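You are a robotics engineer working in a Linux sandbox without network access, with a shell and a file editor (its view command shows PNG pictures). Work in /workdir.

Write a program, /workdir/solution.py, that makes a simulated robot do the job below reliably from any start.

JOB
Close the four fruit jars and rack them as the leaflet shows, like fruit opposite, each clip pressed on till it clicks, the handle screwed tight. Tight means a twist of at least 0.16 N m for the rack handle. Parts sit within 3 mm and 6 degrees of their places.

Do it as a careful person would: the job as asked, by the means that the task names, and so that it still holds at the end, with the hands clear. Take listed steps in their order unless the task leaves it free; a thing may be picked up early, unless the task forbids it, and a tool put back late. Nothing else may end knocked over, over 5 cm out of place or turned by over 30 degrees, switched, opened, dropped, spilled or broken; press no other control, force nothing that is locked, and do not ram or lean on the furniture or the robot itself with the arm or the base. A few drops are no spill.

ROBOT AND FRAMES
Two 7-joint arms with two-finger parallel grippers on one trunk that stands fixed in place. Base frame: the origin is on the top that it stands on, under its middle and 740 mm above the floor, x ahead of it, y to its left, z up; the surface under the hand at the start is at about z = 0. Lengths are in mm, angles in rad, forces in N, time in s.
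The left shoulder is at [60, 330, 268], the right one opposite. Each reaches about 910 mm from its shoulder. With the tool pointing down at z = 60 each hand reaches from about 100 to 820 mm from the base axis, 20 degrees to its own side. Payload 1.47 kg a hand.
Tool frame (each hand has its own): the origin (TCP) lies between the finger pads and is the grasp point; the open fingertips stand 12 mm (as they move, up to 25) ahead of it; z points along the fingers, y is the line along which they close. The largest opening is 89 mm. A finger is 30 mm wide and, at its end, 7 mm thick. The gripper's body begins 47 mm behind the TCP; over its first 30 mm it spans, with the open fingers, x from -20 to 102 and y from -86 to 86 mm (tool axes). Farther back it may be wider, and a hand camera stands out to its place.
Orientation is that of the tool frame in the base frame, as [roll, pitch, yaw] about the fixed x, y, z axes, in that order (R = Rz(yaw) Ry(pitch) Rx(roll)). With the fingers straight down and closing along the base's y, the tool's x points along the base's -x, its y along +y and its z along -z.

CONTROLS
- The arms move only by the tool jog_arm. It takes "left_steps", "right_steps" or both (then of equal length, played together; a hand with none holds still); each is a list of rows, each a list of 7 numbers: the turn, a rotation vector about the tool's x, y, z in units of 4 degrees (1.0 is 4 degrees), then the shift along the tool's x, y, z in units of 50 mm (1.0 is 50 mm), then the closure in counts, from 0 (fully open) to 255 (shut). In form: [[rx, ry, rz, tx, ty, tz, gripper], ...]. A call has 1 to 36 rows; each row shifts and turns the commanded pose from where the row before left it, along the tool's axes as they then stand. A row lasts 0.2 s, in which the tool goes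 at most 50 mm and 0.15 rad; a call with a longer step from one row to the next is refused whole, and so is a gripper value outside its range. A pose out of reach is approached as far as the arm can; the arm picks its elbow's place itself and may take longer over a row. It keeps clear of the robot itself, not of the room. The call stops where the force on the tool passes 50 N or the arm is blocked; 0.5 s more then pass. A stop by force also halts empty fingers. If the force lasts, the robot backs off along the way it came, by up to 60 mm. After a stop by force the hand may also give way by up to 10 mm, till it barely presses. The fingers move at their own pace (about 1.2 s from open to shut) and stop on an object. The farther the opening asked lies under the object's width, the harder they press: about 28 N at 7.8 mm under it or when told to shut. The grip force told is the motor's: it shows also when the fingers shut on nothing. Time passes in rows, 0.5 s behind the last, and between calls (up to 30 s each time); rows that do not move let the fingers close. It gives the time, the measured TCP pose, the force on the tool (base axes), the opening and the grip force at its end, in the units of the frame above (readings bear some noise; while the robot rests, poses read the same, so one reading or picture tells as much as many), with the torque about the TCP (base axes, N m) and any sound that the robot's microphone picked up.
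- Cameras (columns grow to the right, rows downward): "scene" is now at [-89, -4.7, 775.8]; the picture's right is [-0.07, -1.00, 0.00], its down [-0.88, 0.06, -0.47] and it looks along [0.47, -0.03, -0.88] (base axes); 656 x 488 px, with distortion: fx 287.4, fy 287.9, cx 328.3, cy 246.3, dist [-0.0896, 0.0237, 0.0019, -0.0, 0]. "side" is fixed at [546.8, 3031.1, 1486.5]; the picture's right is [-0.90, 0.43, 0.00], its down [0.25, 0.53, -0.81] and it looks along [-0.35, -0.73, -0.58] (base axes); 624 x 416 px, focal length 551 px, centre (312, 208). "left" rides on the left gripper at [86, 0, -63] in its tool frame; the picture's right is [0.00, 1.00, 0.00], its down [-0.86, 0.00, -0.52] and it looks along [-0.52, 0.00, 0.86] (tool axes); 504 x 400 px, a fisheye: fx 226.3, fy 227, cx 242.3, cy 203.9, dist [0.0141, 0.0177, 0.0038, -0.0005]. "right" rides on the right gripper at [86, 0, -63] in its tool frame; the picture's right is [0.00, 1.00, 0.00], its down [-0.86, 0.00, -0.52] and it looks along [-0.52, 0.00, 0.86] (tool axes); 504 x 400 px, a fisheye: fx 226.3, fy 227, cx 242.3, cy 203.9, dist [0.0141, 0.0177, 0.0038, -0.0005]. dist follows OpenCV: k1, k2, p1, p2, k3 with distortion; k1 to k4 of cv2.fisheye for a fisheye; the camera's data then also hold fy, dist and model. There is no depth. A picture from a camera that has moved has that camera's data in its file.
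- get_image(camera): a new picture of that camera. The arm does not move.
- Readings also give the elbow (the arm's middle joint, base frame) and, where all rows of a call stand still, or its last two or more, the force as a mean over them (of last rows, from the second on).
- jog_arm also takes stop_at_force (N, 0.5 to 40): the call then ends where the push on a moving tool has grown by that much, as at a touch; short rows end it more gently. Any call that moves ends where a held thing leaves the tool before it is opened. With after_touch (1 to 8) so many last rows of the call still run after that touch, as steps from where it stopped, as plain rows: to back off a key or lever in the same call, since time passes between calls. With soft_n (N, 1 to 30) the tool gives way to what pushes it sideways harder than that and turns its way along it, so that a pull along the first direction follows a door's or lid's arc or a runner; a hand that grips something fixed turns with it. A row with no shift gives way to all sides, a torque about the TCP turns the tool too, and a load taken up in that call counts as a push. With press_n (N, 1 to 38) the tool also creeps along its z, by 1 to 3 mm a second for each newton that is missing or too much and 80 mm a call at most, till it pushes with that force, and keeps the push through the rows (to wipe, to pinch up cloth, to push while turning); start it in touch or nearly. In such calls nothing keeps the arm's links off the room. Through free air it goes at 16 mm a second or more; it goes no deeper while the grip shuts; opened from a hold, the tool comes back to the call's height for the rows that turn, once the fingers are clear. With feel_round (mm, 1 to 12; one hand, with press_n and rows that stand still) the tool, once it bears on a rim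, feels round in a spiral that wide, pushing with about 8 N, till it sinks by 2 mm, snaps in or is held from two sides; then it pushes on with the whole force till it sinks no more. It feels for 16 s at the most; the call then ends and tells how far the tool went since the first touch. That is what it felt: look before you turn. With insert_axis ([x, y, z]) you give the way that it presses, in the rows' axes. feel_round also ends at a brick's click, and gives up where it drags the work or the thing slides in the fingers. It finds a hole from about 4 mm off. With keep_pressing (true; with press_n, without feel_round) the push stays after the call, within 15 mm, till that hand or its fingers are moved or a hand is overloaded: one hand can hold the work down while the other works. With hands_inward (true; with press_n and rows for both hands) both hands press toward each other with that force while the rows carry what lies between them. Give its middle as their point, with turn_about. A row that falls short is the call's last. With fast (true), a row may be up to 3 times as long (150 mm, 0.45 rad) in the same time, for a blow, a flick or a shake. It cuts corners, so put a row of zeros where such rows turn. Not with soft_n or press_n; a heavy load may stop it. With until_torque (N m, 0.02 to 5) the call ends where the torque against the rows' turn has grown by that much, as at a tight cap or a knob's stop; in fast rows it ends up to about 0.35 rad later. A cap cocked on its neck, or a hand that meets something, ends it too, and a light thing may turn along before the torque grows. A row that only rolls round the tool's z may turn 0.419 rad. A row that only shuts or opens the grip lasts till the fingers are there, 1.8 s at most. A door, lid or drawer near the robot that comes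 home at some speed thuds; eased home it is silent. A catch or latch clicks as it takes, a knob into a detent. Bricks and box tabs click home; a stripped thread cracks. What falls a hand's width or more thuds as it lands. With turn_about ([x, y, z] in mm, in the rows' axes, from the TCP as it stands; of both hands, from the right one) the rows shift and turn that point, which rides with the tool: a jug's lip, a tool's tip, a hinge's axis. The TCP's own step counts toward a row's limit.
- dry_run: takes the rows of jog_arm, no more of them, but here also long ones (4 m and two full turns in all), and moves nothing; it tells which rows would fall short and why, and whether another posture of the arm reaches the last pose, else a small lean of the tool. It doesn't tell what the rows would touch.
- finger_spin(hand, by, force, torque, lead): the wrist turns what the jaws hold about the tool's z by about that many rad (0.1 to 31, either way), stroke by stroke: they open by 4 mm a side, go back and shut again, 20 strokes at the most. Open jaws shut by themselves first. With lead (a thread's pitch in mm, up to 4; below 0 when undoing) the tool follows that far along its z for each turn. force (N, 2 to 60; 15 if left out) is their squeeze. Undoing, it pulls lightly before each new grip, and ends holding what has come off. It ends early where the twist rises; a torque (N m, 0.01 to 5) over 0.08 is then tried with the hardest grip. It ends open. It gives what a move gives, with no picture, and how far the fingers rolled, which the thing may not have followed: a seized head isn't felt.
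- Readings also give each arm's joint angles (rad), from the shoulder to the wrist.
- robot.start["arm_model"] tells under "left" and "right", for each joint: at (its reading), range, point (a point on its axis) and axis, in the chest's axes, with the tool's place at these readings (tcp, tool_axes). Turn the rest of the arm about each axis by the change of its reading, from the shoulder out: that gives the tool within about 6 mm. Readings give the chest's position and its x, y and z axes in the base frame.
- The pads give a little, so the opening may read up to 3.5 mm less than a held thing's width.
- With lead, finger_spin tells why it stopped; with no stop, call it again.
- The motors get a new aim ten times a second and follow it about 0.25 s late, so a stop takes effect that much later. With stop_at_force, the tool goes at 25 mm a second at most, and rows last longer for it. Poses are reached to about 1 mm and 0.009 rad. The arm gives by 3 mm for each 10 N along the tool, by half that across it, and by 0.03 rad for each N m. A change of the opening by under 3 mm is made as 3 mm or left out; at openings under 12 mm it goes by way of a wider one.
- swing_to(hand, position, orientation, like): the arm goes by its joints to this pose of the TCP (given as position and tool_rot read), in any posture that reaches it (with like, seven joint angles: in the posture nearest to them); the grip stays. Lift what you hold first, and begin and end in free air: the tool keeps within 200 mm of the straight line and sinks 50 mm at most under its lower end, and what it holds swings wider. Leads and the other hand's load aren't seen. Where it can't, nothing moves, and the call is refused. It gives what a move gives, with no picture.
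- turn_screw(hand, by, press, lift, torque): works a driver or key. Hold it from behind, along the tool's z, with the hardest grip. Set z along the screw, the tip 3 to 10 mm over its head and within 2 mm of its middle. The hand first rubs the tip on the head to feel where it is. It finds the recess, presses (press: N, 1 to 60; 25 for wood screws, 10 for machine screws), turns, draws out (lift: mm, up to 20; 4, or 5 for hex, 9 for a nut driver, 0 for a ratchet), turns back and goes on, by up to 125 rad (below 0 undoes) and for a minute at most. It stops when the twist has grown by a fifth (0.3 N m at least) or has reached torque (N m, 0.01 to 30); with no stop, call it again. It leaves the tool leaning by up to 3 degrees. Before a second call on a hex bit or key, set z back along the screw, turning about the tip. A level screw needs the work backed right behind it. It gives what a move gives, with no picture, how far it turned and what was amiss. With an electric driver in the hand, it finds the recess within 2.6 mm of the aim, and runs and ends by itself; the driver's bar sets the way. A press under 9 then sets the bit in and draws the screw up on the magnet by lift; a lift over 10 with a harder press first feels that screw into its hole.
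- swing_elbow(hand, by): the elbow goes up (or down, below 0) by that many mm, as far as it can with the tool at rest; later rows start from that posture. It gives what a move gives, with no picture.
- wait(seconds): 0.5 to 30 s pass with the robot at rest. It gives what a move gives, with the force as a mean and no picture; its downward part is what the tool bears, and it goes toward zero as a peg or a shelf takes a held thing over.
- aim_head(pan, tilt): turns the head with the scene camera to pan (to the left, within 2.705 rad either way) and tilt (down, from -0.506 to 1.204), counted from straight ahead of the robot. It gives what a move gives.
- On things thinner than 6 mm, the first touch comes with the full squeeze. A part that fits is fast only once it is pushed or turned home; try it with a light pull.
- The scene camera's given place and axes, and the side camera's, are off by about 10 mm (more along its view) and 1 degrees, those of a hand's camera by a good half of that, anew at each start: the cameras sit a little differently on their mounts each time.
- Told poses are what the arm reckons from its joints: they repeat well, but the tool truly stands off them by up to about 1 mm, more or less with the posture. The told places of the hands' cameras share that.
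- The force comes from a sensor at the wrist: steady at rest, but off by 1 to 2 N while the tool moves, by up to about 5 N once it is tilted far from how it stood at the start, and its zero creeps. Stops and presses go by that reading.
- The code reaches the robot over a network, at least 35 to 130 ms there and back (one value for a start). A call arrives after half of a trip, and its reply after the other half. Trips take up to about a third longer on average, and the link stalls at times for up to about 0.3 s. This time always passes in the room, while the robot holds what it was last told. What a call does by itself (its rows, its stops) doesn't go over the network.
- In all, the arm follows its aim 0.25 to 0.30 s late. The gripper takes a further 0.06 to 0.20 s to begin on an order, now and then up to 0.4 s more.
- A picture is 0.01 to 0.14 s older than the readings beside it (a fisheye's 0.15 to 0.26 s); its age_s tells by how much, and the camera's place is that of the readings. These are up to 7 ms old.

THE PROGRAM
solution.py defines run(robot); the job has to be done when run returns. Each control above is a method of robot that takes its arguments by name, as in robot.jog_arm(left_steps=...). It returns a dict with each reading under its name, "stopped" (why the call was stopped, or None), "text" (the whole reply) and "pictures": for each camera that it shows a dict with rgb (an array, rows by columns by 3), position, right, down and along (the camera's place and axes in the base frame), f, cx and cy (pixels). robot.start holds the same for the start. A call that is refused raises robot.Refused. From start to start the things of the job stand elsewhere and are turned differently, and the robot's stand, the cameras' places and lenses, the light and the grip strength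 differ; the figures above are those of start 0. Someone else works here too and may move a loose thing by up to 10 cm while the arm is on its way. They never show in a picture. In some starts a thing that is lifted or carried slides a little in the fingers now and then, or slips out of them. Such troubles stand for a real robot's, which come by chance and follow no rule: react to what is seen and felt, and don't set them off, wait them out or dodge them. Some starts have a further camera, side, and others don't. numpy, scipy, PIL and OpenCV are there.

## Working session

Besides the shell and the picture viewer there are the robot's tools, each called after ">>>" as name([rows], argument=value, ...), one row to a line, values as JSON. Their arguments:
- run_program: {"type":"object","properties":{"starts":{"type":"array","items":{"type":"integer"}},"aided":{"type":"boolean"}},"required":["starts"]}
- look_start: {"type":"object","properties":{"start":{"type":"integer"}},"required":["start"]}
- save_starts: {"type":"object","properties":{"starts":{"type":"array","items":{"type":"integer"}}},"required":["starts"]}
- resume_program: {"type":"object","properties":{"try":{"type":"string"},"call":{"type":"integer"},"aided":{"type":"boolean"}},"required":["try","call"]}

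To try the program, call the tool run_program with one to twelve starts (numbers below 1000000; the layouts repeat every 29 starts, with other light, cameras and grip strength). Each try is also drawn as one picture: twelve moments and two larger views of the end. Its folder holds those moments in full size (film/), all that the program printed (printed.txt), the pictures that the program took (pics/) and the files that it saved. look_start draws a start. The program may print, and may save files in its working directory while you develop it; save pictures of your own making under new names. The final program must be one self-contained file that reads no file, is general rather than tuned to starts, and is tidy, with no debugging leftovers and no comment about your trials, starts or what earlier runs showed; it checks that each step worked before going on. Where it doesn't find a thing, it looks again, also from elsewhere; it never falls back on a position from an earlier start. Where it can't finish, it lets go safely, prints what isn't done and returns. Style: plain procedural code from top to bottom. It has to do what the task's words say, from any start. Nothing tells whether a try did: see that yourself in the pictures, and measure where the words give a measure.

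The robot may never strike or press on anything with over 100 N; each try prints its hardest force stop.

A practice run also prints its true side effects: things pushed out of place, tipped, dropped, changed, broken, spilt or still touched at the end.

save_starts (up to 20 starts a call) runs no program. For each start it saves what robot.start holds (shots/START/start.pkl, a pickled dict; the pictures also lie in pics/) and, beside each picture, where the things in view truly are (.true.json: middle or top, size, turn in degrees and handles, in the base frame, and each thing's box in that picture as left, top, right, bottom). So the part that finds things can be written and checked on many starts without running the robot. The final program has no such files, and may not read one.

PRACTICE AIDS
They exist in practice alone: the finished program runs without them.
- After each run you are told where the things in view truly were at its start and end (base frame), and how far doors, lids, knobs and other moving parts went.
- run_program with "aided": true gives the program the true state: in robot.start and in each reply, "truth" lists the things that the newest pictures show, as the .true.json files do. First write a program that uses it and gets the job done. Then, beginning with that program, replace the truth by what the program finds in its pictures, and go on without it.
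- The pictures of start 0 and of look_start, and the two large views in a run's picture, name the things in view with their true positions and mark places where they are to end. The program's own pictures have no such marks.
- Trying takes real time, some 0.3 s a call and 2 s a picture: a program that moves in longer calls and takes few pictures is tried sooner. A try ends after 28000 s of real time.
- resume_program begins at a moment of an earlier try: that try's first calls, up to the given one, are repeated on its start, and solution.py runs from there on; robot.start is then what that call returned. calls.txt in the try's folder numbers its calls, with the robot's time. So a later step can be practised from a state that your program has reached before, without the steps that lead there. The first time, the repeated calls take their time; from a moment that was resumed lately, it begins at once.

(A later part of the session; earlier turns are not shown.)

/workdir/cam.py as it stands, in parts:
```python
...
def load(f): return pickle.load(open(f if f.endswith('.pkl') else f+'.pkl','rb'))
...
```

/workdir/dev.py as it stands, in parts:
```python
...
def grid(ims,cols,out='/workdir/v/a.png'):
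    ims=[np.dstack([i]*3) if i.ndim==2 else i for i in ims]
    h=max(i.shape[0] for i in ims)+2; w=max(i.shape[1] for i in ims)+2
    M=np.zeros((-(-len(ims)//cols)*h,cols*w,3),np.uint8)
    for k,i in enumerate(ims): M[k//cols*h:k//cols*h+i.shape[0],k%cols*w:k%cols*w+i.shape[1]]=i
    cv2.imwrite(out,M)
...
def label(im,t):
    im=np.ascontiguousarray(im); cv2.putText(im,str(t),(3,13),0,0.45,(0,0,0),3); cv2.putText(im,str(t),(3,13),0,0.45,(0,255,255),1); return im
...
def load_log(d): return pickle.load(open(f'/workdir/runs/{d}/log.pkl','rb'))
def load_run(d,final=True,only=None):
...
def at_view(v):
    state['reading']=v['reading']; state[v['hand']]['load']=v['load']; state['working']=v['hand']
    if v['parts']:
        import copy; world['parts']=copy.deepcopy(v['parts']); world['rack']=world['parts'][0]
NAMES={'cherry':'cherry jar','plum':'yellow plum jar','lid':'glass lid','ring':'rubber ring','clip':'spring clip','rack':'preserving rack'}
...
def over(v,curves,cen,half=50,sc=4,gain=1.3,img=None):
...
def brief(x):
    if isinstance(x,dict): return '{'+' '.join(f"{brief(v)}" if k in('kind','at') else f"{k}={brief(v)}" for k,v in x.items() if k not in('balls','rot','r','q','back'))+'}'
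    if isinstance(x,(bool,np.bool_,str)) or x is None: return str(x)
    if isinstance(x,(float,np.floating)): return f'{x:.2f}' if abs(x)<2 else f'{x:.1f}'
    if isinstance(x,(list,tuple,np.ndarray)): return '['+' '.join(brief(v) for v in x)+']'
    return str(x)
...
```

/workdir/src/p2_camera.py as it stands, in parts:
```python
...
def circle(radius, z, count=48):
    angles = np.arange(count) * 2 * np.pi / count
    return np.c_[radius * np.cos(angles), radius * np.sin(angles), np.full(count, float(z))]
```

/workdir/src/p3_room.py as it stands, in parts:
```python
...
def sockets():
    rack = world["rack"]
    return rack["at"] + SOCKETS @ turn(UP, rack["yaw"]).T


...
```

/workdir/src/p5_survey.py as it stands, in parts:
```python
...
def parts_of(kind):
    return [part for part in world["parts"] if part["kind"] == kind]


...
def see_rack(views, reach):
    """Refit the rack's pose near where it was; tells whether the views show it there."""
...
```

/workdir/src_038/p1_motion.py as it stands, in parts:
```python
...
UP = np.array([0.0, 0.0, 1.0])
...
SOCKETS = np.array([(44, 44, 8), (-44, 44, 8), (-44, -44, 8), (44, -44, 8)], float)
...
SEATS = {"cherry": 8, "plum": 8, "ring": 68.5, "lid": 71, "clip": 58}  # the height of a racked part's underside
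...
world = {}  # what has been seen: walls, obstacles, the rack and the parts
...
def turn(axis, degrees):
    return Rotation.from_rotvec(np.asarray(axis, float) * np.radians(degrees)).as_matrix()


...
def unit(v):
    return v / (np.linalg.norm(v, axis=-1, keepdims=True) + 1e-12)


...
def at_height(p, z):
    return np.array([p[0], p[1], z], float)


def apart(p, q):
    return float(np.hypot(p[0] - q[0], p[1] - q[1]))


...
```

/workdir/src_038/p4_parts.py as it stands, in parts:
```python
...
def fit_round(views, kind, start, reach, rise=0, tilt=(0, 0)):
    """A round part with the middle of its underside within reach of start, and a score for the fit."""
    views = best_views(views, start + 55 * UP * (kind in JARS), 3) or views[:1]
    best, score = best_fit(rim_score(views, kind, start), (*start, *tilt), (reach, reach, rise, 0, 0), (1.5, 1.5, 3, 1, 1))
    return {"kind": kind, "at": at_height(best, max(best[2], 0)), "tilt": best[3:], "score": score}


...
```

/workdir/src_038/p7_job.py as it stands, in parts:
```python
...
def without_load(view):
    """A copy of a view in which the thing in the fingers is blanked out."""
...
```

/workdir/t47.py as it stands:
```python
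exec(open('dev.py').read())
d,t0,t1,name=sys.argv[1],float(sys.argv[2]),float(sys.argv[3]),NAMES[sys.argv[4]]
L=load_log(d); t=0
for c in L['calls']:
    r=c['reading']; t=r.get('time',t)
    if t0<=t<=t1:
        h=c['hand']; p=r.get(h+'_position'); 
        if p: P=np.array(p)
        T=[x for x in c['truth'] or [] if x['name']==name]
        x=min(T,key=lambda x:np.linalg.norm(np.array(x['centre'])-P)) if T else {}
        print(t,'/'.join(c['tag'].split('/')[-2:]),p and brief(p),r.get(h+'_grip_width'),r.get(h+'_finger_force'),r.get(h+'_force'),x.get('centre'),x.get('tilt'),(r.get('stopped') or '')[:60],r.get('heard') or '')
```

```bash
cd /workdir; cat > t62.py <<'E'
exec(open('dev.py').read())
rows=[]
for d in sys.argv[1:]:
    V=load_run(d,True,lambda n,e:e['tag'].endswith('bring_to_rack/take_view') and e['load'] and e['load']['kind'] in('ring','lid','clip')); L=load_log(d)
    cal=pickle.loads(L['ck'][1])['world']['rack']
    for v in V:
        at_view(v); kind=v['load']['kind']; st=world['rack']['stacks']; n={'ring':1,'lid':2,'clip':3}[kind]
        k=[i for i in range(4) if len(st[i])==n][0]; w=without_load(v); see_rack([w],10); s=sockets()[k]; top=st[k][-1]
        c0=cal['at']+SOCKETS[k]@turn(UP,cal['yaw']).T
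        seen=fit_round([w],top,at_height(s,SEATS[top]),4.6)
        T=[t for t in v['truth'] if t['name']==NAMES[st[k][0] if kind!='clip' else 'lid']]
        if not T: continue
        t=np.array(min(T,key=lambda t:apart(t['centre'],s))['centre'])
        if apart(t,s)>10: continue
        u=unit((v['place']-s)*(1,1,0)); R=np.array([u,np.cross(UP,u)])
        rows.append((kind,R@(seen['at']-t),R@(s-t),R@(c0-t),seen['score']))
pickle.dump(rows,open('/tmp/r62.pkl','wb'))
for kind in('ring','lid','clip'):
    A=[r for r in rows if r[0]==kind]; print(kind,len(A),'score',brief(np.percentile([r[4] for r in A],[5,50])))
    for j,n in((1,'seen'),(2,'rack'),(3,'calib')):
        E=np.array([r[j] for r in A]); print('  ',n,'mean',brief(E.mean(0)),'sd',brief(E.std(0)),'max',brief(np.linalg.norm(E,axis=1).max()))
E
python t62.py $(ls runs | grep 038_ | grep -v 37)
```

```text
ring 44 score [0.27 0.68]
   seen mean [0.34 0.13] sd [0.74 0.83] max 2.4
   rack mean [0.20 0.35] sd [0.84 1.00] max 3.9
   calib mean [-0.32 0.35] sd [0.97 1.03] max 3.3
lid 44 score [0.63 0.74]
   seen mean [-0.21 -0.06] sd [0.80 0.88] max 2.9
   rack mean [0.10 -0.23] sd [0.80 0.84] max 2.8
   calib mean [0.30 -0.28] sd [1.21 0.87] max 3.0
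clip 44 score [0.61 0.64]
   seen mean [-0.44 0.05] sd [0.87 0.59] max 2.5
   rack mean [-0.07 0.03] sd [1.13 0.91] max 2.8
   calib mean [-0.43 -0.02] sd [1.45 0.96] max 3.3
```

```bash
cd /workdir; python - <<'E'
import pickle,numpy as np
rows=pickle.load(open('/tmp/r62.pkl','rb'))
for kind in('ring','lid','clip'):
    A=[r for r in rows if r[0]==kind]; S,R,C=(np.array([r[j][:2] for r in A]) for j in(1,2,3)); sc=np.array([r[4] for r in A])[:,None]
    for a,c in((0.75,0),(0.5,0),(1,0),(0.5,0.25),(0.6,0.4),(.33,.33)):
        w=a*(sc>0.3); E=w*S+c*C+(1-w-c)*R; n=np.linalg.norm(E,axis=1); print(kind,a,c,np.sqrt((n**2).mean()).round(2),n.max().round(2))
E
for s in 33 36 77 80; do echo "## $s"; grep -v '^   ~' runs/038_start$s/trace.txt | grep -B4 -A5 -E "RETRY (the arm|the handle|no hand|the clip does|the cherry isn)" | grep -v TROUBLE| cut -c1-190; done
```

```text
ring 0.75 0 1.11 2.75
ring 0.5 0 1.14 3.14
ring 1 0 1.14 2.37
ring 0.5 0.25 1.03 2.48
ring 0.6 0.4 1.0 2.03
ring 0.33 0.33 1.08 2.54
lid 0.75 0 1.11 2.83
lid 0.5 0 1.07 2.8
lid 1 0 1.21 2.89
lid 0.5 0.25 1.04 2.44
lid 0.6 0.4 1.07 2.36
lid 0.33 0.33 1.07 2.38
clip 0.75 0 1.12 2.36
clip 0.5 0 1.17 2.52
clip 1 0 1.14 2.55
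clip 0.5 0.25 1.19 2.62
clip 0.6 0.4 1.21 2.62
clip 0.33 0.33 1.28 2.75
## 33
== ck14 747.7 advance [4, 3, 3, 3]
748 v72 plan_pick (clip True (right {size: 64.4 opening: 78 cost: 6.25} tilt 40)) [0.8s]
754 v73 see_again ({clip [174.8 -278.6 0.0] yaw: 355.87 False s0.59} -> {clip [174.6 -277.8 0.0] yaw: 357.96 False s0.33}) [0.0s]
754 RETRY the arm would fall short
754 v73 plan_pick (clip True (right {size: 64.4 opening: 78 cost: 4.85} tilt 30)) [0.6s]
765 v74 see_again ({clip [452.8 -470.0 0.0] yaw: 81.0 False s0.57} -> {clip [453.1 -469.9 0.0] yaw: 82.8 False s0.46}) [0.0s]
779 v74 pick ({clip size: 64.4 opening: 78 [-12.4 -0.4 28.5]} 64.9) [0.5s]
786 RETRY the clip has slipped out of the fingers
814 v77 note_clips [{clip [174.6 -277.8 0.0] yaw: 357.96 False s0.33} {clip [532.9 -540.8 0.0] yaw: 248.95 False s0.59} {clip [411.9 -417.3 0.0] yaw: 273.67 False s0.6}] [5.0s]
--
1124 v87 plan_pick (handle True None) [0.3s]
1124 v87 plan_pick (handle False (right {size: 10 opening: 22 cost: 10.2} tilt 23)) [1.1s]
1146 v88 see_again ({handle [169.7 -370.9 9.0] yaw: -171.95 np.False_ s0.58} -> None) [0.0s]
1146 RETRY the handle isn't where it was
1168 v91 search_near ([169.7 -370.9 9.0] [{handle [169.9 -370.8 12.8] yaw: -174.42 np.False_ s0.74}]) [1.7s]
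1168 v91 plan_pick (handle True (right {size: 10 opening: 22 cost: 8.16} tilt 30)) [1.1s]
1174 v92 see_again ({handle [169.9 -370.8 12.8] yaw: -174.42 np.False_ s0.74} -> {handle [169.9 -370.8 12.8] yaw: -174.42 np.False_ s0.74}) [0.0s]
1185 RETRY the handle doesn't let the fingers down
1209 v95 search_near ([169.9 -370.8 12.8] [{handle [169.7 -371.0 13.4] yaw: -174.29 np.False_ s0.71}]) [1.7s]
1209 v95 plan_pick (handle True (right {size: 10 opening: 22 cost: 9.23} tilt 30)) [1.2s]
1215 v96 see_again ({handle [169.7 -371.0 13.4] yaw: -174.29 np.False_ s0.71} -> {handle [169.7 -371.0 13.4] yaw: -174.29 np.False_ s0.71}) [0.0s]
1229 RETRY the handle isn't between the fingers
1254 v99 search_near ([169.7 -371.0 13.4] [{handle [159.6 -371.4 13.6] yaw: -174.33 np.False_ s0.75}]) [1.7s]
1254 v99 plan_pick (handle True (left {size: 10 opening: 22 cost: 7.53} tilt 20)) [2.3s]
1278 v100 see_again ({handle [159.6 -371.4 13.6] yaw: -174.33 np.False_ s0.75} -> {handle [159.6 -371.4 13.6] yaw: -174.33 np.False_ s0.75}) [0.0s]
1293 v100 pick ({handle size: 10 opening: 22 [-67.3 -0.1 40.7]} 9.9) [0.6s]
1311 v100 touch_down ([360.0 40.0 0.0] high 0.38) [0.1s]
## 36
582 v60 plan_pick (lid False None) [0.2s]
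582 v60 plan_pick (lid False None) [0.2s]
582 v60 plan_pick (lid False None) [0.2s]
582 RETRY no hand can take the lid
582 v60 plan_pick (lid True (left {size: 56.8 opening: 76 cost: 8.66} tilt 15)) [0.6s]
590 v61 see_again ({lid [516.8 202.3 0.0] tilt: [0.0 0.0] s0.74} -> {lid [519.1 204.4 0.0] tilt: [0.0 0.0] s0.71}) [0.0s]
602 v61 pick ({lid size: 56.8 opening: 76 [9.3 0.4 24.6]} 57.1) [0.4s]
608 v62 see_rack (True {rack [183.9 -48.5 0.0] yaw: 10.53}) [0.3s]
614 v62 touch_down ([235.8 -84.0 71.0] high 3.8) [0.0s]
--
== ck15 840.3 advance [4, 4, 3, 3]
840 v69 plan_pick (clip True (left {size: 64.4 opening: 78 cost: 6.93} tilt 22)) [0.4s]
864 v70 see_again ({clip [298.4 -427.7 0.0] yaw: 31.2 False s0.55} -> {clip [298.4 -426.2 0.0] yaw: 32.4 False s0.42}) [0.0s]
873 RETRY the clip doesn't let the fingers down
908 v73 note_clips [{clip [419.9 -452.2 0.0] yaw: 233.71 False s0.47} {clip [298.5 -428.1 0.0] yaw: 31.2 False s0.53}] [5.3s]
908 v73 search_near ([298.4 -426.2 0.0] [{clip [419.9 -452.2 0.0] yaw: 233.71 False s0.47} {clip [298.5 -428.1 0.0] yaw: 31.2 False s0.53}]) [6.5s]
908 v73 plan_pick (clip True (left {size: 64.4 opening: 78 cost: 11.73} tilt 22)) [0.5s]
933 v74 see_again ({clip [298.5 -428.1 0.0] yaw: 31.2 False s0.53} -> {clip [298.3 -427.0 0.0] yaw: 31.92 False s0.44}) [0.0s]
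945 v74 pick ({clip size: 64.4 opening: 78 [-15.2 0.4 24.7]} 64.9) [0.3s]
## 77
1176 v83 pick ({handle size: 18.4 opening: 44 [1.0 -0.5 138.5]} 18.4) [0.6s]
1183 v85 see_rack (True {rack [345.9 -232.5 0.0] yaw: 2.48}) [0.3s]
1193 v85 touch_down ([345.9 -232.5 21.8] high -3.1) [0.0s]
1202 v85 spin (280 False Mz 0.01 z 157.4 F [-0.1 -0.3 3.2]) [0.0s]
1207 RETRY the handle hasn't taken the thread
1224 v85 touch_down ([340.0 -40.0 0.0] high 0.6) [0.0s]
1229 v85 plan_pick (handle True (left {size: 18.4 opening: 44 cost: 0.99} tilt 0)) [0.1s]
1232 v86 see_again ({handle [339.9 -39.9 134.6] yaw: -0.02 np.True_} -> None) [0.0s]
1232 RETRY the handle isn't where it was
1251 v89 search_near ([339.9 -39.9 134.6] [{handle [340.6 91.5 12.2] yaw: 179.27 np.False_ s0.59}]) [1.1s]
1251 v89 plan_pick (handle True (left {size: 10 opening: 22 cost: 2.66} tilt 31)) [0.7s]
1261 v90 see_again ({handle [340.6 91.5 12.2] yaw: 179.27 np.False_ s0.59} -> {handle [340.6 91.5 12.2] yaw: 179.27 np.False_ s0.59}) [0.0s]
1274 RETRY the handle has slipped out of the fingers
1294 v93 search_near ([339.6 -21.5 49.6] [{handle [341.3 98.0 12.3] yaw: -178.05 np.False_ s0.63}]) [1.0s]
1294 v93 plan_pick (handle True (left {size: 10 opening: 22 cost: 3.57} tilt 15)) [0.6s]
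1299 v94 see_again ({handle [341.3 98.0 12.3] yaw: -178.05 np.False_ s0.63} -> {handle [341.3 98.0 12.3] yaw: -178.05 np.False_ s0.63}) [0.0s]
1311 v94 pick ({handle size: 10 opening: 22 [-67.7 -0.3 36.1]} 10.0) [0.1s]
1326 v94 touch_down ([380.0 20.0 0.0] high -0.36) [0.0s]
## 80
== ck1 159.6 advance [0, 0, 0, 0]
160 v29 plan_pick (cherry True (right {size: 56.8 opening: 76 cost: 2.48} tilt 15)) [0.6s]
172 v30 see_again ({cherry [191.5 346.4 0.0] tilt: [0.0 0.0] s0.57} -> {cherry [192.9 346.8 0.0] tilt: [0.0 0.0] s0.57}) [0.0s]
184 RETRY the cherry isn't between the fingers
219 v33 search_near ([192.9 346.8 0.0] [{cherry [293.1 104.6 0.0] tilt: [0.0 0.0] s0.58} {cherry [273.3 345.0 0.0] tilt: [0.0 0.0] s0.55}]) [1.8s]
219 v33 plan_pick (cherry True (left {size: 56.8 opening: 76 cost: 3.58} tilt 15)) [0.6s]
223 v34 see_again ({cherry [273.3 345.0 0.0] tilt: [0.0 0.0] s0.55} -> {cherry [274.4 345.2 0.0] tilt: [0.0 0.0] s0.57}) [0.0s]
234 v34 pick ({cherry size: 56.8 opening: 76 [-14.5 -0.0 54.1]} 57.1) [0.2s]
238 v35 see_rack (True {rack [417.0 -63.7 0.0] yaw: 6.59}) [0.0s]
```

```bash
cd /workdir; for d in runs/037_* runs/038_*; do echo "$d: $(grep -E 'touch_down \(\[[-0-9. ]* 21.8\]|spin \((2[0-9][0-9]|1[0-9][0-9])' $d/trace.txt | sed -E 's/^[0-9]+ v[0-9]+ //; s/touch_down \(\[.*\] high /h/; s/spin \(([0-9]+)[.0-9]* (T|F)[a-z]* Mz [-0-9.]* z ([0-9.]*).*/\1\2 z\3/; s/\) \[.*//' | tr '\n' ' ')"; done; cat > t63.py <<'E'
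exec(open('dev.py').read())
d,t0,t1=sys.argv[1],float(sys.argv[2]),float(sys.argv[3])
L=load_log(d); t=0
for c in L['calls']:
    r=c['reading']; t=r.get('time',t)
    if t0<=t<=t1:
        h=c['hand']; p=r.get(h+'_position')
        T=[x for x in c['truth'] or [] if 'handle' in x['name']]
        print(t,'/'.join(c['tag'].split('/')[-2:]),p and brief(p),r.get(h+'_grip_width'),r.get(h+'_force'),r.get(h+'_moment'),T and (T[0]['centre'],T[0].get('tilt')),(r.get('stopped') or '')[:40],r.get('heard') or '')
E
python t63.py 038_start77 1168 1230
```

```text
runs/037_start69: h1.3 280F z161.3 180F z158.5 180F z157.7 180F z156.5 180F z154.7 180F z154.3 180F z153.3 180T z152.9 
runs/037_start70: h1.29 280F z160.9 180F z160.2 180F z160.2 180F z159.8 180F z159.2 180F z159.0 180F z158.1 180T z158.0 
runs/037_start72: 
runs/037_start74: h1.19 280F z161.4 180F z159.9 180F z158.8 180F z158.0 180F z157.4 180F z156.3 180F z156.2 180T z155.3 
runs/037_start76: h1.39 280F z160.9 180F z160.2 180F z159.4 180F z158.1 180F z157.2 180F z155.6 180F z154.3 180T z153.5 
runs/037_start77: 
runs/037_start78: h1.2 280F z161.7 180F z160.4 180F z158.4 180F z157.2 180F z154.2 180F z153.9 180F z151.9 180T z149.7 
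runs/037_start79: h1.2 280F z161.1 180F z159.1 180F z158.2 180F z157.5 180F z156.7 180F z155.7 180F z154.5 180T z152.8 
runs/037_start80: 
runs/037_start81: h1.19 280F z160.6 180F z159.6 180F z159.3 180F z159.1 180F z158.7 180F z158.1 180F z157.3 180T z157.0 
runs/037_start82: 
runs/037_start83: h1.0 280F z161.1 180F z161.4 180F z161.2 180F z160.6 180F z159.9 180F z158.8 180F z158.3 180T z158.2 
runs/038_start30: h1.3 280F z161.2 180F z160.7 180F z160.4 180F z160.0 180F z158.6 180F z157.6 180F z156.6 180T z155.8 
runs/038_start31: h5.47 h6.57 h4.87 h0.87 280F z160.3 180F z158.8 180F z157.7 180F z157.0 180F z156.1 180F z154.6 180F z154.1 180T z154.3 
runs/038_start32: h1.1 280F z160.9 180F z159.8 180F z158.8 180F z157.8 180F z156.6 180F z155.5 180F z153.5 180T z152.4 
runs/038_start33: h1.6 280F z160.8 180F z159.7 180F z158.7 180F z158.5 180F z155.2 180F z154.6 180F z153.5 180T z152.9 
runs/038_start36: h5.19 h6.09 h5.49 h0.79 280F z160.5 180F z159.5 180F z158.5 180F z157.7 180F z156.5 180F z155.4 180F z154.8 180T z154.4 
runs/038_start37: 
runs/038_start44: h1.2 280F z161.0 180F z160.8 180F z160.3 180F z158.6 180F z158.0 180F z157.3 180F z156.6 180T z156.9 
runs/038_start72: h6.0 h7.2 h6.7 h5.9 h1.2 280F z160.9 180F z160.8 180F z159.3 180F z158.4 180F z157.4 180F z155.9 180F z154.4 180T z154.1 
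runs/038_start77: h-3.1 280F z157.4 h1.4 280F z161.4 180F z159.5 180F z158.4 180F z157.8 180F z157.0 180F z157.0 180F z156.4 180T z155.7 
runs/038_start80: h1.3 280F z160.5 180F z160.3 180F z159.5 180F z158.2 180F z157.6 180F z156.8 180F z156.5 180T z155.3 
runs/038_start82: h7.2 h7.39 h7.2 h7.3 h7.2 h7.2 h1.3 280F z160.3 180F z159.2 180F z156.2 180F z155.1 180F z153.8 180F z152.5 180F z148.8 180T z148.2 
runs/038_start84: h1.2 280F z160.9 180F z160.9 180F z159.9 180F z158.3 180F z157.7 180F z156.8 180F z156.5 180T z156.4 
1168.9 settle/glide [380.8 20.4 145.4] 44.8 [0.1, 0.0, 0.3] [-0.01, 0.02, 0.02] []  
1169.8 settle/glide [380.5 19.3 146.9] 44.8 [-0.1, -0.1, 0.3] [0.01, -0.02, 0.01] []  
1170.6 settle/glide [381.0 20.3 145.8] 44.8 [0.0, -0.1, 0.2] [0.01, 0.01, 0.02] []  
1172.1 shift/glide [380.5 20.3 138.5] 44.8 [0.1, 0.2, 0.2] [-0.02, 0.02, 0.02] []  
1173.5 pick/grip [380.5 20.3 138.5] 18.4 [0.1, 0.0, 0.2] [-0.01, 0.01, 0.01] []  
1175.8 shift/glide [379.8 20.6 223.8] 18.4 [0.0, -0.1, -0.6] [0.01, 0.01, 0.01] []  
1175.8 see_foot/take_view None None None None []  
1178.4 hover_at/travel [379.5 -87.6 322.0] 18.4 [0.1, 0.1, -0.7] [-0.01, 0.04, 0.02] []  
1180.5 hover_at/travel [343.1 -176.7 421.4] 18.4 [-0.1, 0.1, -0.3] [0.0, 0.02, 0.01] []  
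1181.7 hover_at/travel [349.5 -210.8 337.1] 18.4 [-0.1, 0.0, -0.5] [0.0, 0.01, 0.01] []  
1182.9 hover_at/travel [345.8 -233.7 245.9] 18.4 [0.0, 0.0, -0.5] [0.01, 0.02, 0.02] []  
1182.9 bring_to_rack/take_view None None None None []  
1184.2 touch_down/glide [346.0 -232.6 242.6] 18.4 [0.0, -0.1, -0.8] [0.0, 0.0, 0.02] []  
1187.3 settle/glide [345.6 -232.6 182.3] 18.4 [0.1, 0.0, -0.2] [-0.01, -0.01, 0.02] []  
1188.2 settle/glide [345.5 -232.9 184.1] 18.4 [0.1, -0.2, -0.3] [0.02, 0.01, 0.01] []  
1189.0 settle/glide [347.1 -233.2 184.0] 18.4 [0.0, 0.0, -0.4] [-0.01, 0.01, 0.01] []  
1192.9 shift/glide [346.6 -232.5 157.2] 18.4 [0.0, -0.1, 0.9] [0.03, 0.03, 0.01] [] stopped in row 15 (left hand): the force 
1201.8 start_handle/spin [346.4 -232.4 157.4] 18.4 [-0.1, -0.3, 3.2] [-0.08, 0.08, 0.01] []  
1202.6 shift/glide [345.6 -232.6 157.1] 18.4 [-0.7, -0.7, 1.2] [-0.07, 0.08, 0.01] []  
1203.5 shift/glide [346.0 -232.1 157.0] 18.4 [-0.6, -1.0, -0.9] [-0.11, 0.11, 0.01] []  
1204.3 shift/glide [346.4 -232.3 158.7] 18.4 [-0.4, -0.5, -0.6] [-0.05, 0.02, 0.0] []  
1205.2 shift/glide [346.5 -232.4 159.7] 18.4 [0.1, -0.3, -0.7] [0.02, 0.02, 0.01] []  
1206.0 shift/glide [346.7 -232.4 160.6] 18.4 [0.1, -0.2, -0.7] [0.03, 0.01, 0.01] []  
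1206.9 shift/glide [346.6 -232.5 161.6] 18.4 [0.1, -0.1, -0.6] [0.01, 0.02, 0.01] []  
1208.9 recover/glide [345.7 -232.1 245.5] 18.4 [0.0, 0.1, -1.0] [-0.02, 0.0, 0.03] []  
1210.6 hover_at/travel [244.7 -223.1 329.5] 18.4 [0.1, 0.2, -0.5] [-0.03, 0.0, 0.01] []  
1211.8 hover_at/travel [150.0 -193.3 391.8] 18.4 [0.0, 0.3, -0.6] [-0.03, 0.01, 0.02] []  
1213.8 hover_at/travel [258.6 -137.1 303.4] 18.4 [-0.1, 0.0, -0.4] [0.01, -0.01, 0.02] []  
1215.3 hover_at/travel [339.6 -40.0 224.3] 18.4 [0.2, 0.1, -0.7] [-0.01, 0.03, 0.02] []  
1216.9 touch_down/glide [340.6 -40.5 223.7] 18.4 [0.1, 0.2, -0.6] [-0.03, 0.01, 0.01] []  
1220.0 settle/glide [340.5 -40.2 163.0] 18.4 [-0.2, 0.2, -0.4] [-0.03, -0.02, 0.02] []  
1220.8 settle/glide [340.4 -40.0 162.7] 18.4 [-0.1, 0.2, -0.3] [-0.03, -0.01, 0.02] []  
1224.2 shift/glide [340.3 -39.9 139.1] 18.4 [-0.3, 0.2, 0.6] [0.01, 0.02, 0.01] [] stopped in row 14 (left hand): the force 
1225.3 set_down/grip [339.5 -39.9 139.1] 23.6 [-0.1, 0.0, 0.2] [0.0, 0.0, 0.02] []  
1226.7 let_go/grip [339.6 -39.9 139.1] 58.4 [-0.1, -0.1, 0.1] [0.01, -0.01, 0.02] []  
1228.2 shift/glide [339.7 -39.2 179.4] 58.4 [0.0, -0.1, 0.0] [0.01, 0.0, 0.02] []  
1229.2 shift/glide [340.3 -39.8 224.0] 58.4 [0.2, 0.2, 0.0] [-0.04, 0.03, 0.0] []  
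```

```bash
cd /workdir; cat > t64.py <<'E'
exec(open('dev.py').read())
V=load_run('038_start77',True,lambda n,e:n in(82,83,84,85,93,94,95,96)); ims=[]
for v in V:
    at_view(v); print(v['n'],v['tag'][-40:],v['hand'],v['load'] and brief(v['load']['at']))
    if v['load']:
        p,r=v['pose']; f=p+r@v['load']['at']; foot=fit_round([v],'foot',f,6); wide=fit_round([v],'foot',f,21); print(brief(foot),brief(wide),brief(f))
        ims.append(label(over(v,[f+circle(10.5,12.5),foot['at']+circle(10.5,12.5)],f,45,3.5),v['n']))
    else: ims.append(label(over(v,[],v['pose'][0]+v['pose'][1]@np.array([0,0,170.]),105,1.5),v['n']))
grid(ims,4)
E
python t64.py
```

```text
82 start_handle/fetch/pick/aim_at/take_view left None
83 d_handle/start_handle/see_foot/take_view left [1.05 -0.49 138.5]
{foot [378.8 20.3 85.3] tilt=[0.00 0.00] score=0.56} {foot [378.8 20.3 85.3] tilt=[0.00 0.00] score=0.56} [380.1 19.6 85.3]
84 dle/start_handle/bring_to_rack/take_view left [0.01 0.52 138.5]
{foot [347.4 -236.5 107.4] tilt=[0.00 0.00] score=0.05} {foot [354.8 -253.6 107.4] tilt=[0.00 0.00] score=0.22} [345.6 -233.4 107.4]
85 start_handle/fetch/pick/aim_at/take_view left None
93 start_handle/fetch/pick/aim_at/take_view left None
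94 start_handle/fetch/pick/aim_at/take_view left None
95 d_handle/start_handle/see_foot/take_view left [0.15 -0.25 139.0]
{foot [379.5 20.1 84.8] tilt=[0.00 0.00] score=0.53} {foot [379.5 20.1 84.8] tilt=[0.00 0.00] score=0.53} [380.1 20.4 84.8]
96 dle/start_handle/bring_to_rack/take_view left [0.12 0.50 139.0]
{foot [344.5 -232.5 107.2] tilt=[0.00 0.00] score=0.13} {foot [355.4 -253.9 107.2] tilt=[0.00 0.00] score=0.26} [346.3 -233.1 107.2]
```

View /workdir/v/a.png

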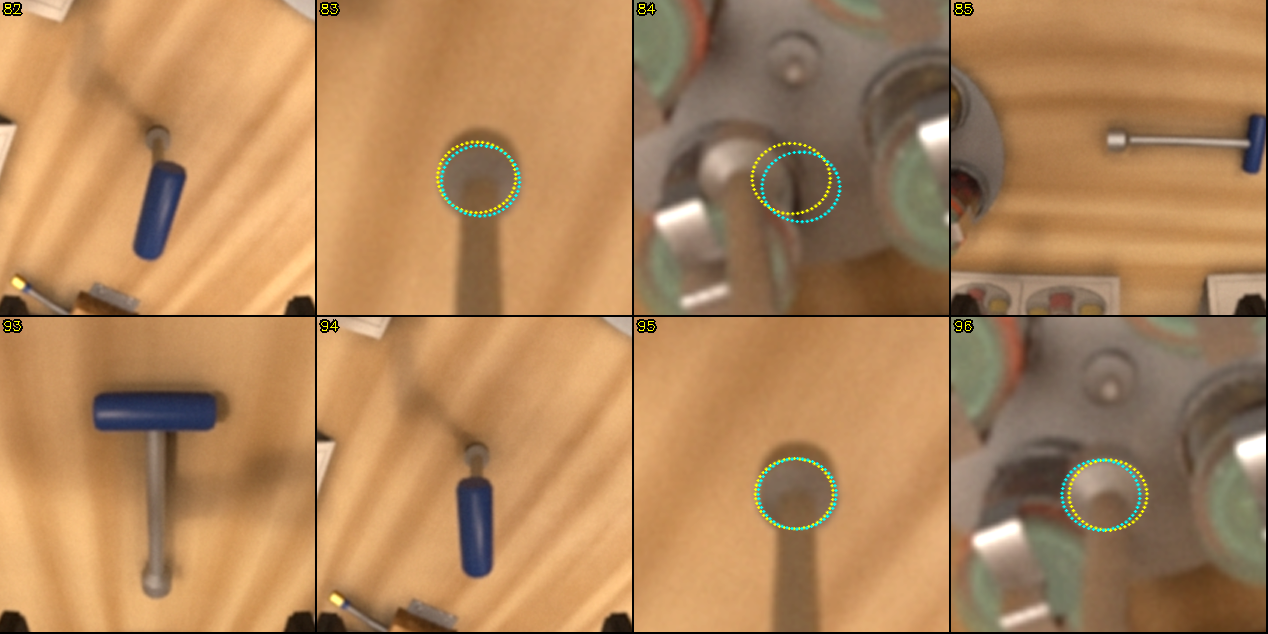

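```bash
cd /workdir; python t63.py 038_start33 1174 1186 | cut -c1-150; python t63.py 038_start33 1215 1230 | cut -c1-150; python t47.py 038_start36 864 874 clip | cut -c1-170; cat > t65.py <<'E'
exec(open('dev.py').read())
V=load_run('038_start33',True,lambda n,e:n in(87,88,89,90,91,95,99)); ims=[]
for v in V:
    at_view(v); H=parts_of('handle'); print(v['n'],v['tag'][-40:],v['hand'],brief(H))
    c=[np.array([h['at']+k*h['stem'] for k in range(0,135,6)]) for h in H]
    ims.append(label(over(v,c,[175,-420,10],80,2),v['n']))
grid(ims,4)
E
python t65.py
```

```text
1175.9 aim_at/grip [227.0 -410.3 105.1] 22.0 [0.6, 0.0, -0.3] [-0.03, 0.1, -0.01] []  
1176.8 pick/glide [227.0 -410.3 105.2] 22.0 [0.6, 0.2, -0.2] [-0.04, 0.08, 0.0] []  
1180.5 settle/glide [188.0 -413.6 37.6] 22.0 [0.5, -0.3, -0.3] [0.03, 0.08, -0.04] []  
1181.4 settle/glide [188.8 -414.7 37.5] 22.0 [0.7, 0.0, -0.3] [-0.01, 0.1, -0.01] []  
1182.3 settle/glide [188.1 -413.5 37.6] 22.0 [0.5, 0.0, -0.2] [0.0, 0.07, -0.02] []  
1183.7 shift/glide [187.4 -414.0 35.5] 22.0 [0.2, -0.1, 0.6] [-0.01, 0.06, -0.01] [] stopped in row 4 (right hand): the force 
1184.6 shift/glide [187.5 -414.0 35.5] 22.0 [0.2, -0.1, 0.7] [0.0, 0.05, -0.02] []  
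1216.9 aim_at/grip [229.4 -432.4 105.1] 22.4 [0.3, -0.1, -0.1] [0.0, 0.04, -0.01] []  
1217.8 pick/glide [229.4 -432.4 105.1] 22.4 [0.4, -0.2, -0.3] [0.01, 0.06, -0.02] []  
1221.6 settle/glide [192.0 -435.1 39.1] 23.1 [2.1, 0.5, 3.2] [-0.04, 0.07, -0.01] []  
1222.5 settle/glide [188.7 -433.5 36.8] 22.9 [-0.6, 0.3, 1.6] [-0.03, 0.05, -0.01] []  
1223.3 settle/glide [191.6 -435.3 38.2] 22.9 [-0.3, -0.1, 1.8] [-0.02, 0.11, -0.04] []  
1225.1 shift/glide [187.6 -435.6 33.1] 22.9 [-1.0, -0.4, 2.3] [-0.11, 0.1, -0.01] [] stopped in row 4 (right hand): the force 
1226.0 shift/glide [188.4 -435.5 33.6] 22.4 [-1.0, -0.1, 2.4] [-0.06, 0.1, -0.03] []  
1227.4 pick/grip [188.5 -435.6 32.6] 0.0 [0.2, -0.1, -0.1] [0.0, 0.03, -0.02] []  
1228.9 pick/grip [189.1 -435.3 34.0] 21.6 [-0.3, 0.3, 3.6] [-0.03, 0.05, -0.02] []  
865.5 pick/glide [284.8 -403.4 103.9] 77.7 0.0 [0.2, 0.1, 0.0] [302.0, -434.0, 8.0] 90  
869.2 settle/glide [299.8 -428.6 31.3] 77.9 0.0 [0.4, 0.5, -0.2] [302.0, -434.0, 8.0] 90  
869.9 settle/glide [299.8 -429.5 32.0] 77.7 0.0 [0.3, 0.1, -0.1] [302.0, -434.0, 8.0] 90  
870.9 settle/glide [300.4 -428.7 31.3] 77.7 0.0 [0.7, 0.5, -0.4] [302.0, -434.0, 8.0] 90  
872.1 shift/glide [300.5 -428.8 29.4] 77.7 0.0 [0.0, -0.4, 0.9] [302.0, -434.0, 8.0] 90 stopped in row 3 (left hand): the force on the tool changed  
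872.9 shift/glide [300.8 -428.8 29.4] 77.9 0.0 [0.5, 0.1, 0.2] [302.0, -434.0, 8.0] 90  
87 start_handle/fetch/pick/aim_at/take_view right [{handle [169.7 -370.9 9.0] yaw=-172.0 standing=False score=0.58 stem=[0.14 -0.99 0.05] tries=1}]
88 search_near/look_round/look_at/take_view right []
89 search_near/look_round/look_at/take_view right []
90 search_near/look_round/look_at/take_view right []
91 start_handle/fetch/pick/aim_at/take_view right [{handle [169.9 -370.8 12.8] yaw=-174.4 standing=False score=0.74 stem=[0.09 -1.00 -0.00] just found=True tries=1}]
95 start_handle/fetch/pick/aim_at/take_view right [{handle [169.7 -371.0 13.4] yaw=-174.3 standing=False score=0.71 stem=[0.09 -1.00 -0.02] just found=True tries=1}]
99 start_handle/fetch/pick/aim_at/take_view left [{handle [159.6 -371.4 13.6] yaw=-174.3 standing=False score=0.75 stem=[0.10 -0.99 -0.03] just found=False tries=1}]
```

View /workdir/v/a.png

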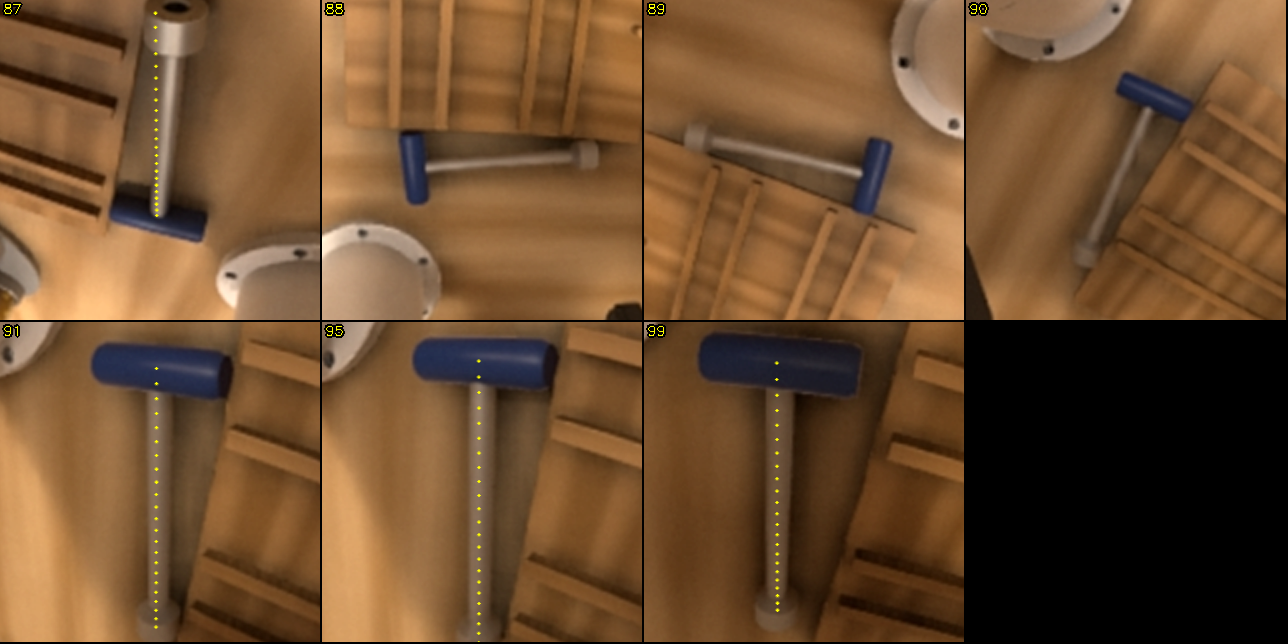

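```bash
cd /workdir; cat t46.py; python t46.py $(ls runs | grep -E '03[678]_') 2>&1 | cut -c1-200
```

```text
exec(open('dev.py').read())
# every loss of a load: timing and place
for d in sys.argv[1:]:
    L=load_log(d); C=L['calls']; n=0
    for i,c in enumerate(C):
        if c['load'] and not C[i-1]['load']: n+=1; i0=i
        if C[i-1]['load'] and not c['load'] and ('recover' in c['tag'] and 'let_go' not in c['tag'] or 'search_near' in c['tag']):
            h=C[i-1]['hand']; k=C[i-1]['load']['kind']
            print(d,'lift',n,k,'t0',C[i0-1]['reading'].get('time'),' '.join(f"{x['tag'].split('/')[-1]}@{x['reading'].get('time')}:w{x['reading'].get(h+'_grip_width')}z{x['reading'].get(h+'_position',[0,0,0])[2]:.0f}" for x in C[i0:i+1][-6:]),'rack',round(apart(C[i]['reading'][h+'_position'],L['world']['rack']['at'])))
    print(d,'lifts',n)
036_start30 lift 5 ring t0 314.2 travel@336.9:w4.7z110 travel@338.1:w4.7z110 travel@339.1:w4.7z110 travel@340.3:w4.7z110 travel@341.3:w4.7z110 grip@344.6:w88.7z101 rack 215
036_start30 lifts 5
036_start31 lift 5 ring t0 392.3 glide@394.5:w10.3z127 travel@396.6:w10.3z162 travel@398.0:w10.3z187 take_view@None:wNonez0 grip@400.6:w88.8z186 rack 80
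036_start31 lifts 8
036_start32 lifts 22
036_start33 lift 6 ring t0 584.4 travel@588.9:w10.3z155 travel@590.4:w10.3z187 take_view@None:wNonez0 glide@591.6:w10.3z186 glide@592.4:w10.3z186 glide@597.7:w0.0z187 rack 58
036_start33 lifts 8
036_start34 lift 22 clip t0 1213.9 travel@1222.0:w64.4z192 travel@1223.5:w64.4z231 travel@1225.9:w64.4z272 travel@1227.6:w64.4z175 travel@1229.0:w57.6z107 grip@1232.0:w88.7z107 rack 211
036_start34 lifts 26
036_start36 lifts 55
036_start37 lifts 2
036_start39 lifts 24
036_start42 lifts 23
036_start44 lifts 22
036_start46 lifts 22
036_start57 lifts 24
037_start69 lift 24 handle t0 1092.9 glide@1095.2:w9.9z121 travel@1097.6:w9.9z122 travel@1099.5:w9.9z153 grip@1103.7:w88.8z201 rack 262
037_start69 lifts 26
037_start70 lifts 25
037_start72 lifts 21
037_start74 lifts 24
037_start76 lifts 25
037_start77 lift 24 handle t0 1065.8 glide@1068.1:w10.0z116 travel@1069.6:w10.0z142 travel@1070.8:w10.0z196 travel@1072.8:w10.0z277 grip@1076.6:w88.8z209 rack 225
037_start77 lifts 24
037_start78 lifts 26
037_start79 lifts 23
037_start80 lift 6 ring t0 400.1 glide@403.1:w10.4z125 travel@405.1:w10.4z165 travel@406.4:w10.4z186 take_view@None:wNonez0 grip@411.0:w88.8z128 rack 51
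037_start80 lifts 8
037_start81 lifts 23
037_start82 lifts 7
037_start83 lifts 24
038_start30 lifts 23
038_start31 lift 5 ring t0 336.0 glide@338.2:w10.3z127 travel@340.4:w10.3z161 grip@344.4:w88.8z184 rack 62
038_start31 lifts 28
038_start32 lift 3 cherry t0 267.3 glide@269.5:w57.1z141 grip@273.4:w88.8z176 rack 62
038_start32 lifts 25
038_start33 lift 14 clip t0 776.4 glide@778.6:w64.9z98 travel@783.4:w64.9z242 travel@784.7:w64.9z326 grip@788.1:w88.9z302 rack 261
038_start33 lifts 23
038_start36 lifts 23
038_start37 lifts 2
038_start44 lifts 25
038_start72 lifts 23
038_start77 lift 25 handle t0 1173.5 travel@1215.3:w18.4z224 glide@1216.9:w18.4z224 glide@1220.0:w18.4z163 glide@1220.8:w18.4z163 glide@1224.2:w18.4z139 grip@1225.3:w23.6z139 rack 193
038_start77 lifts 27
038_start80 lifts 24
038_start82 lifts 22
038_start84 lifts 25
```

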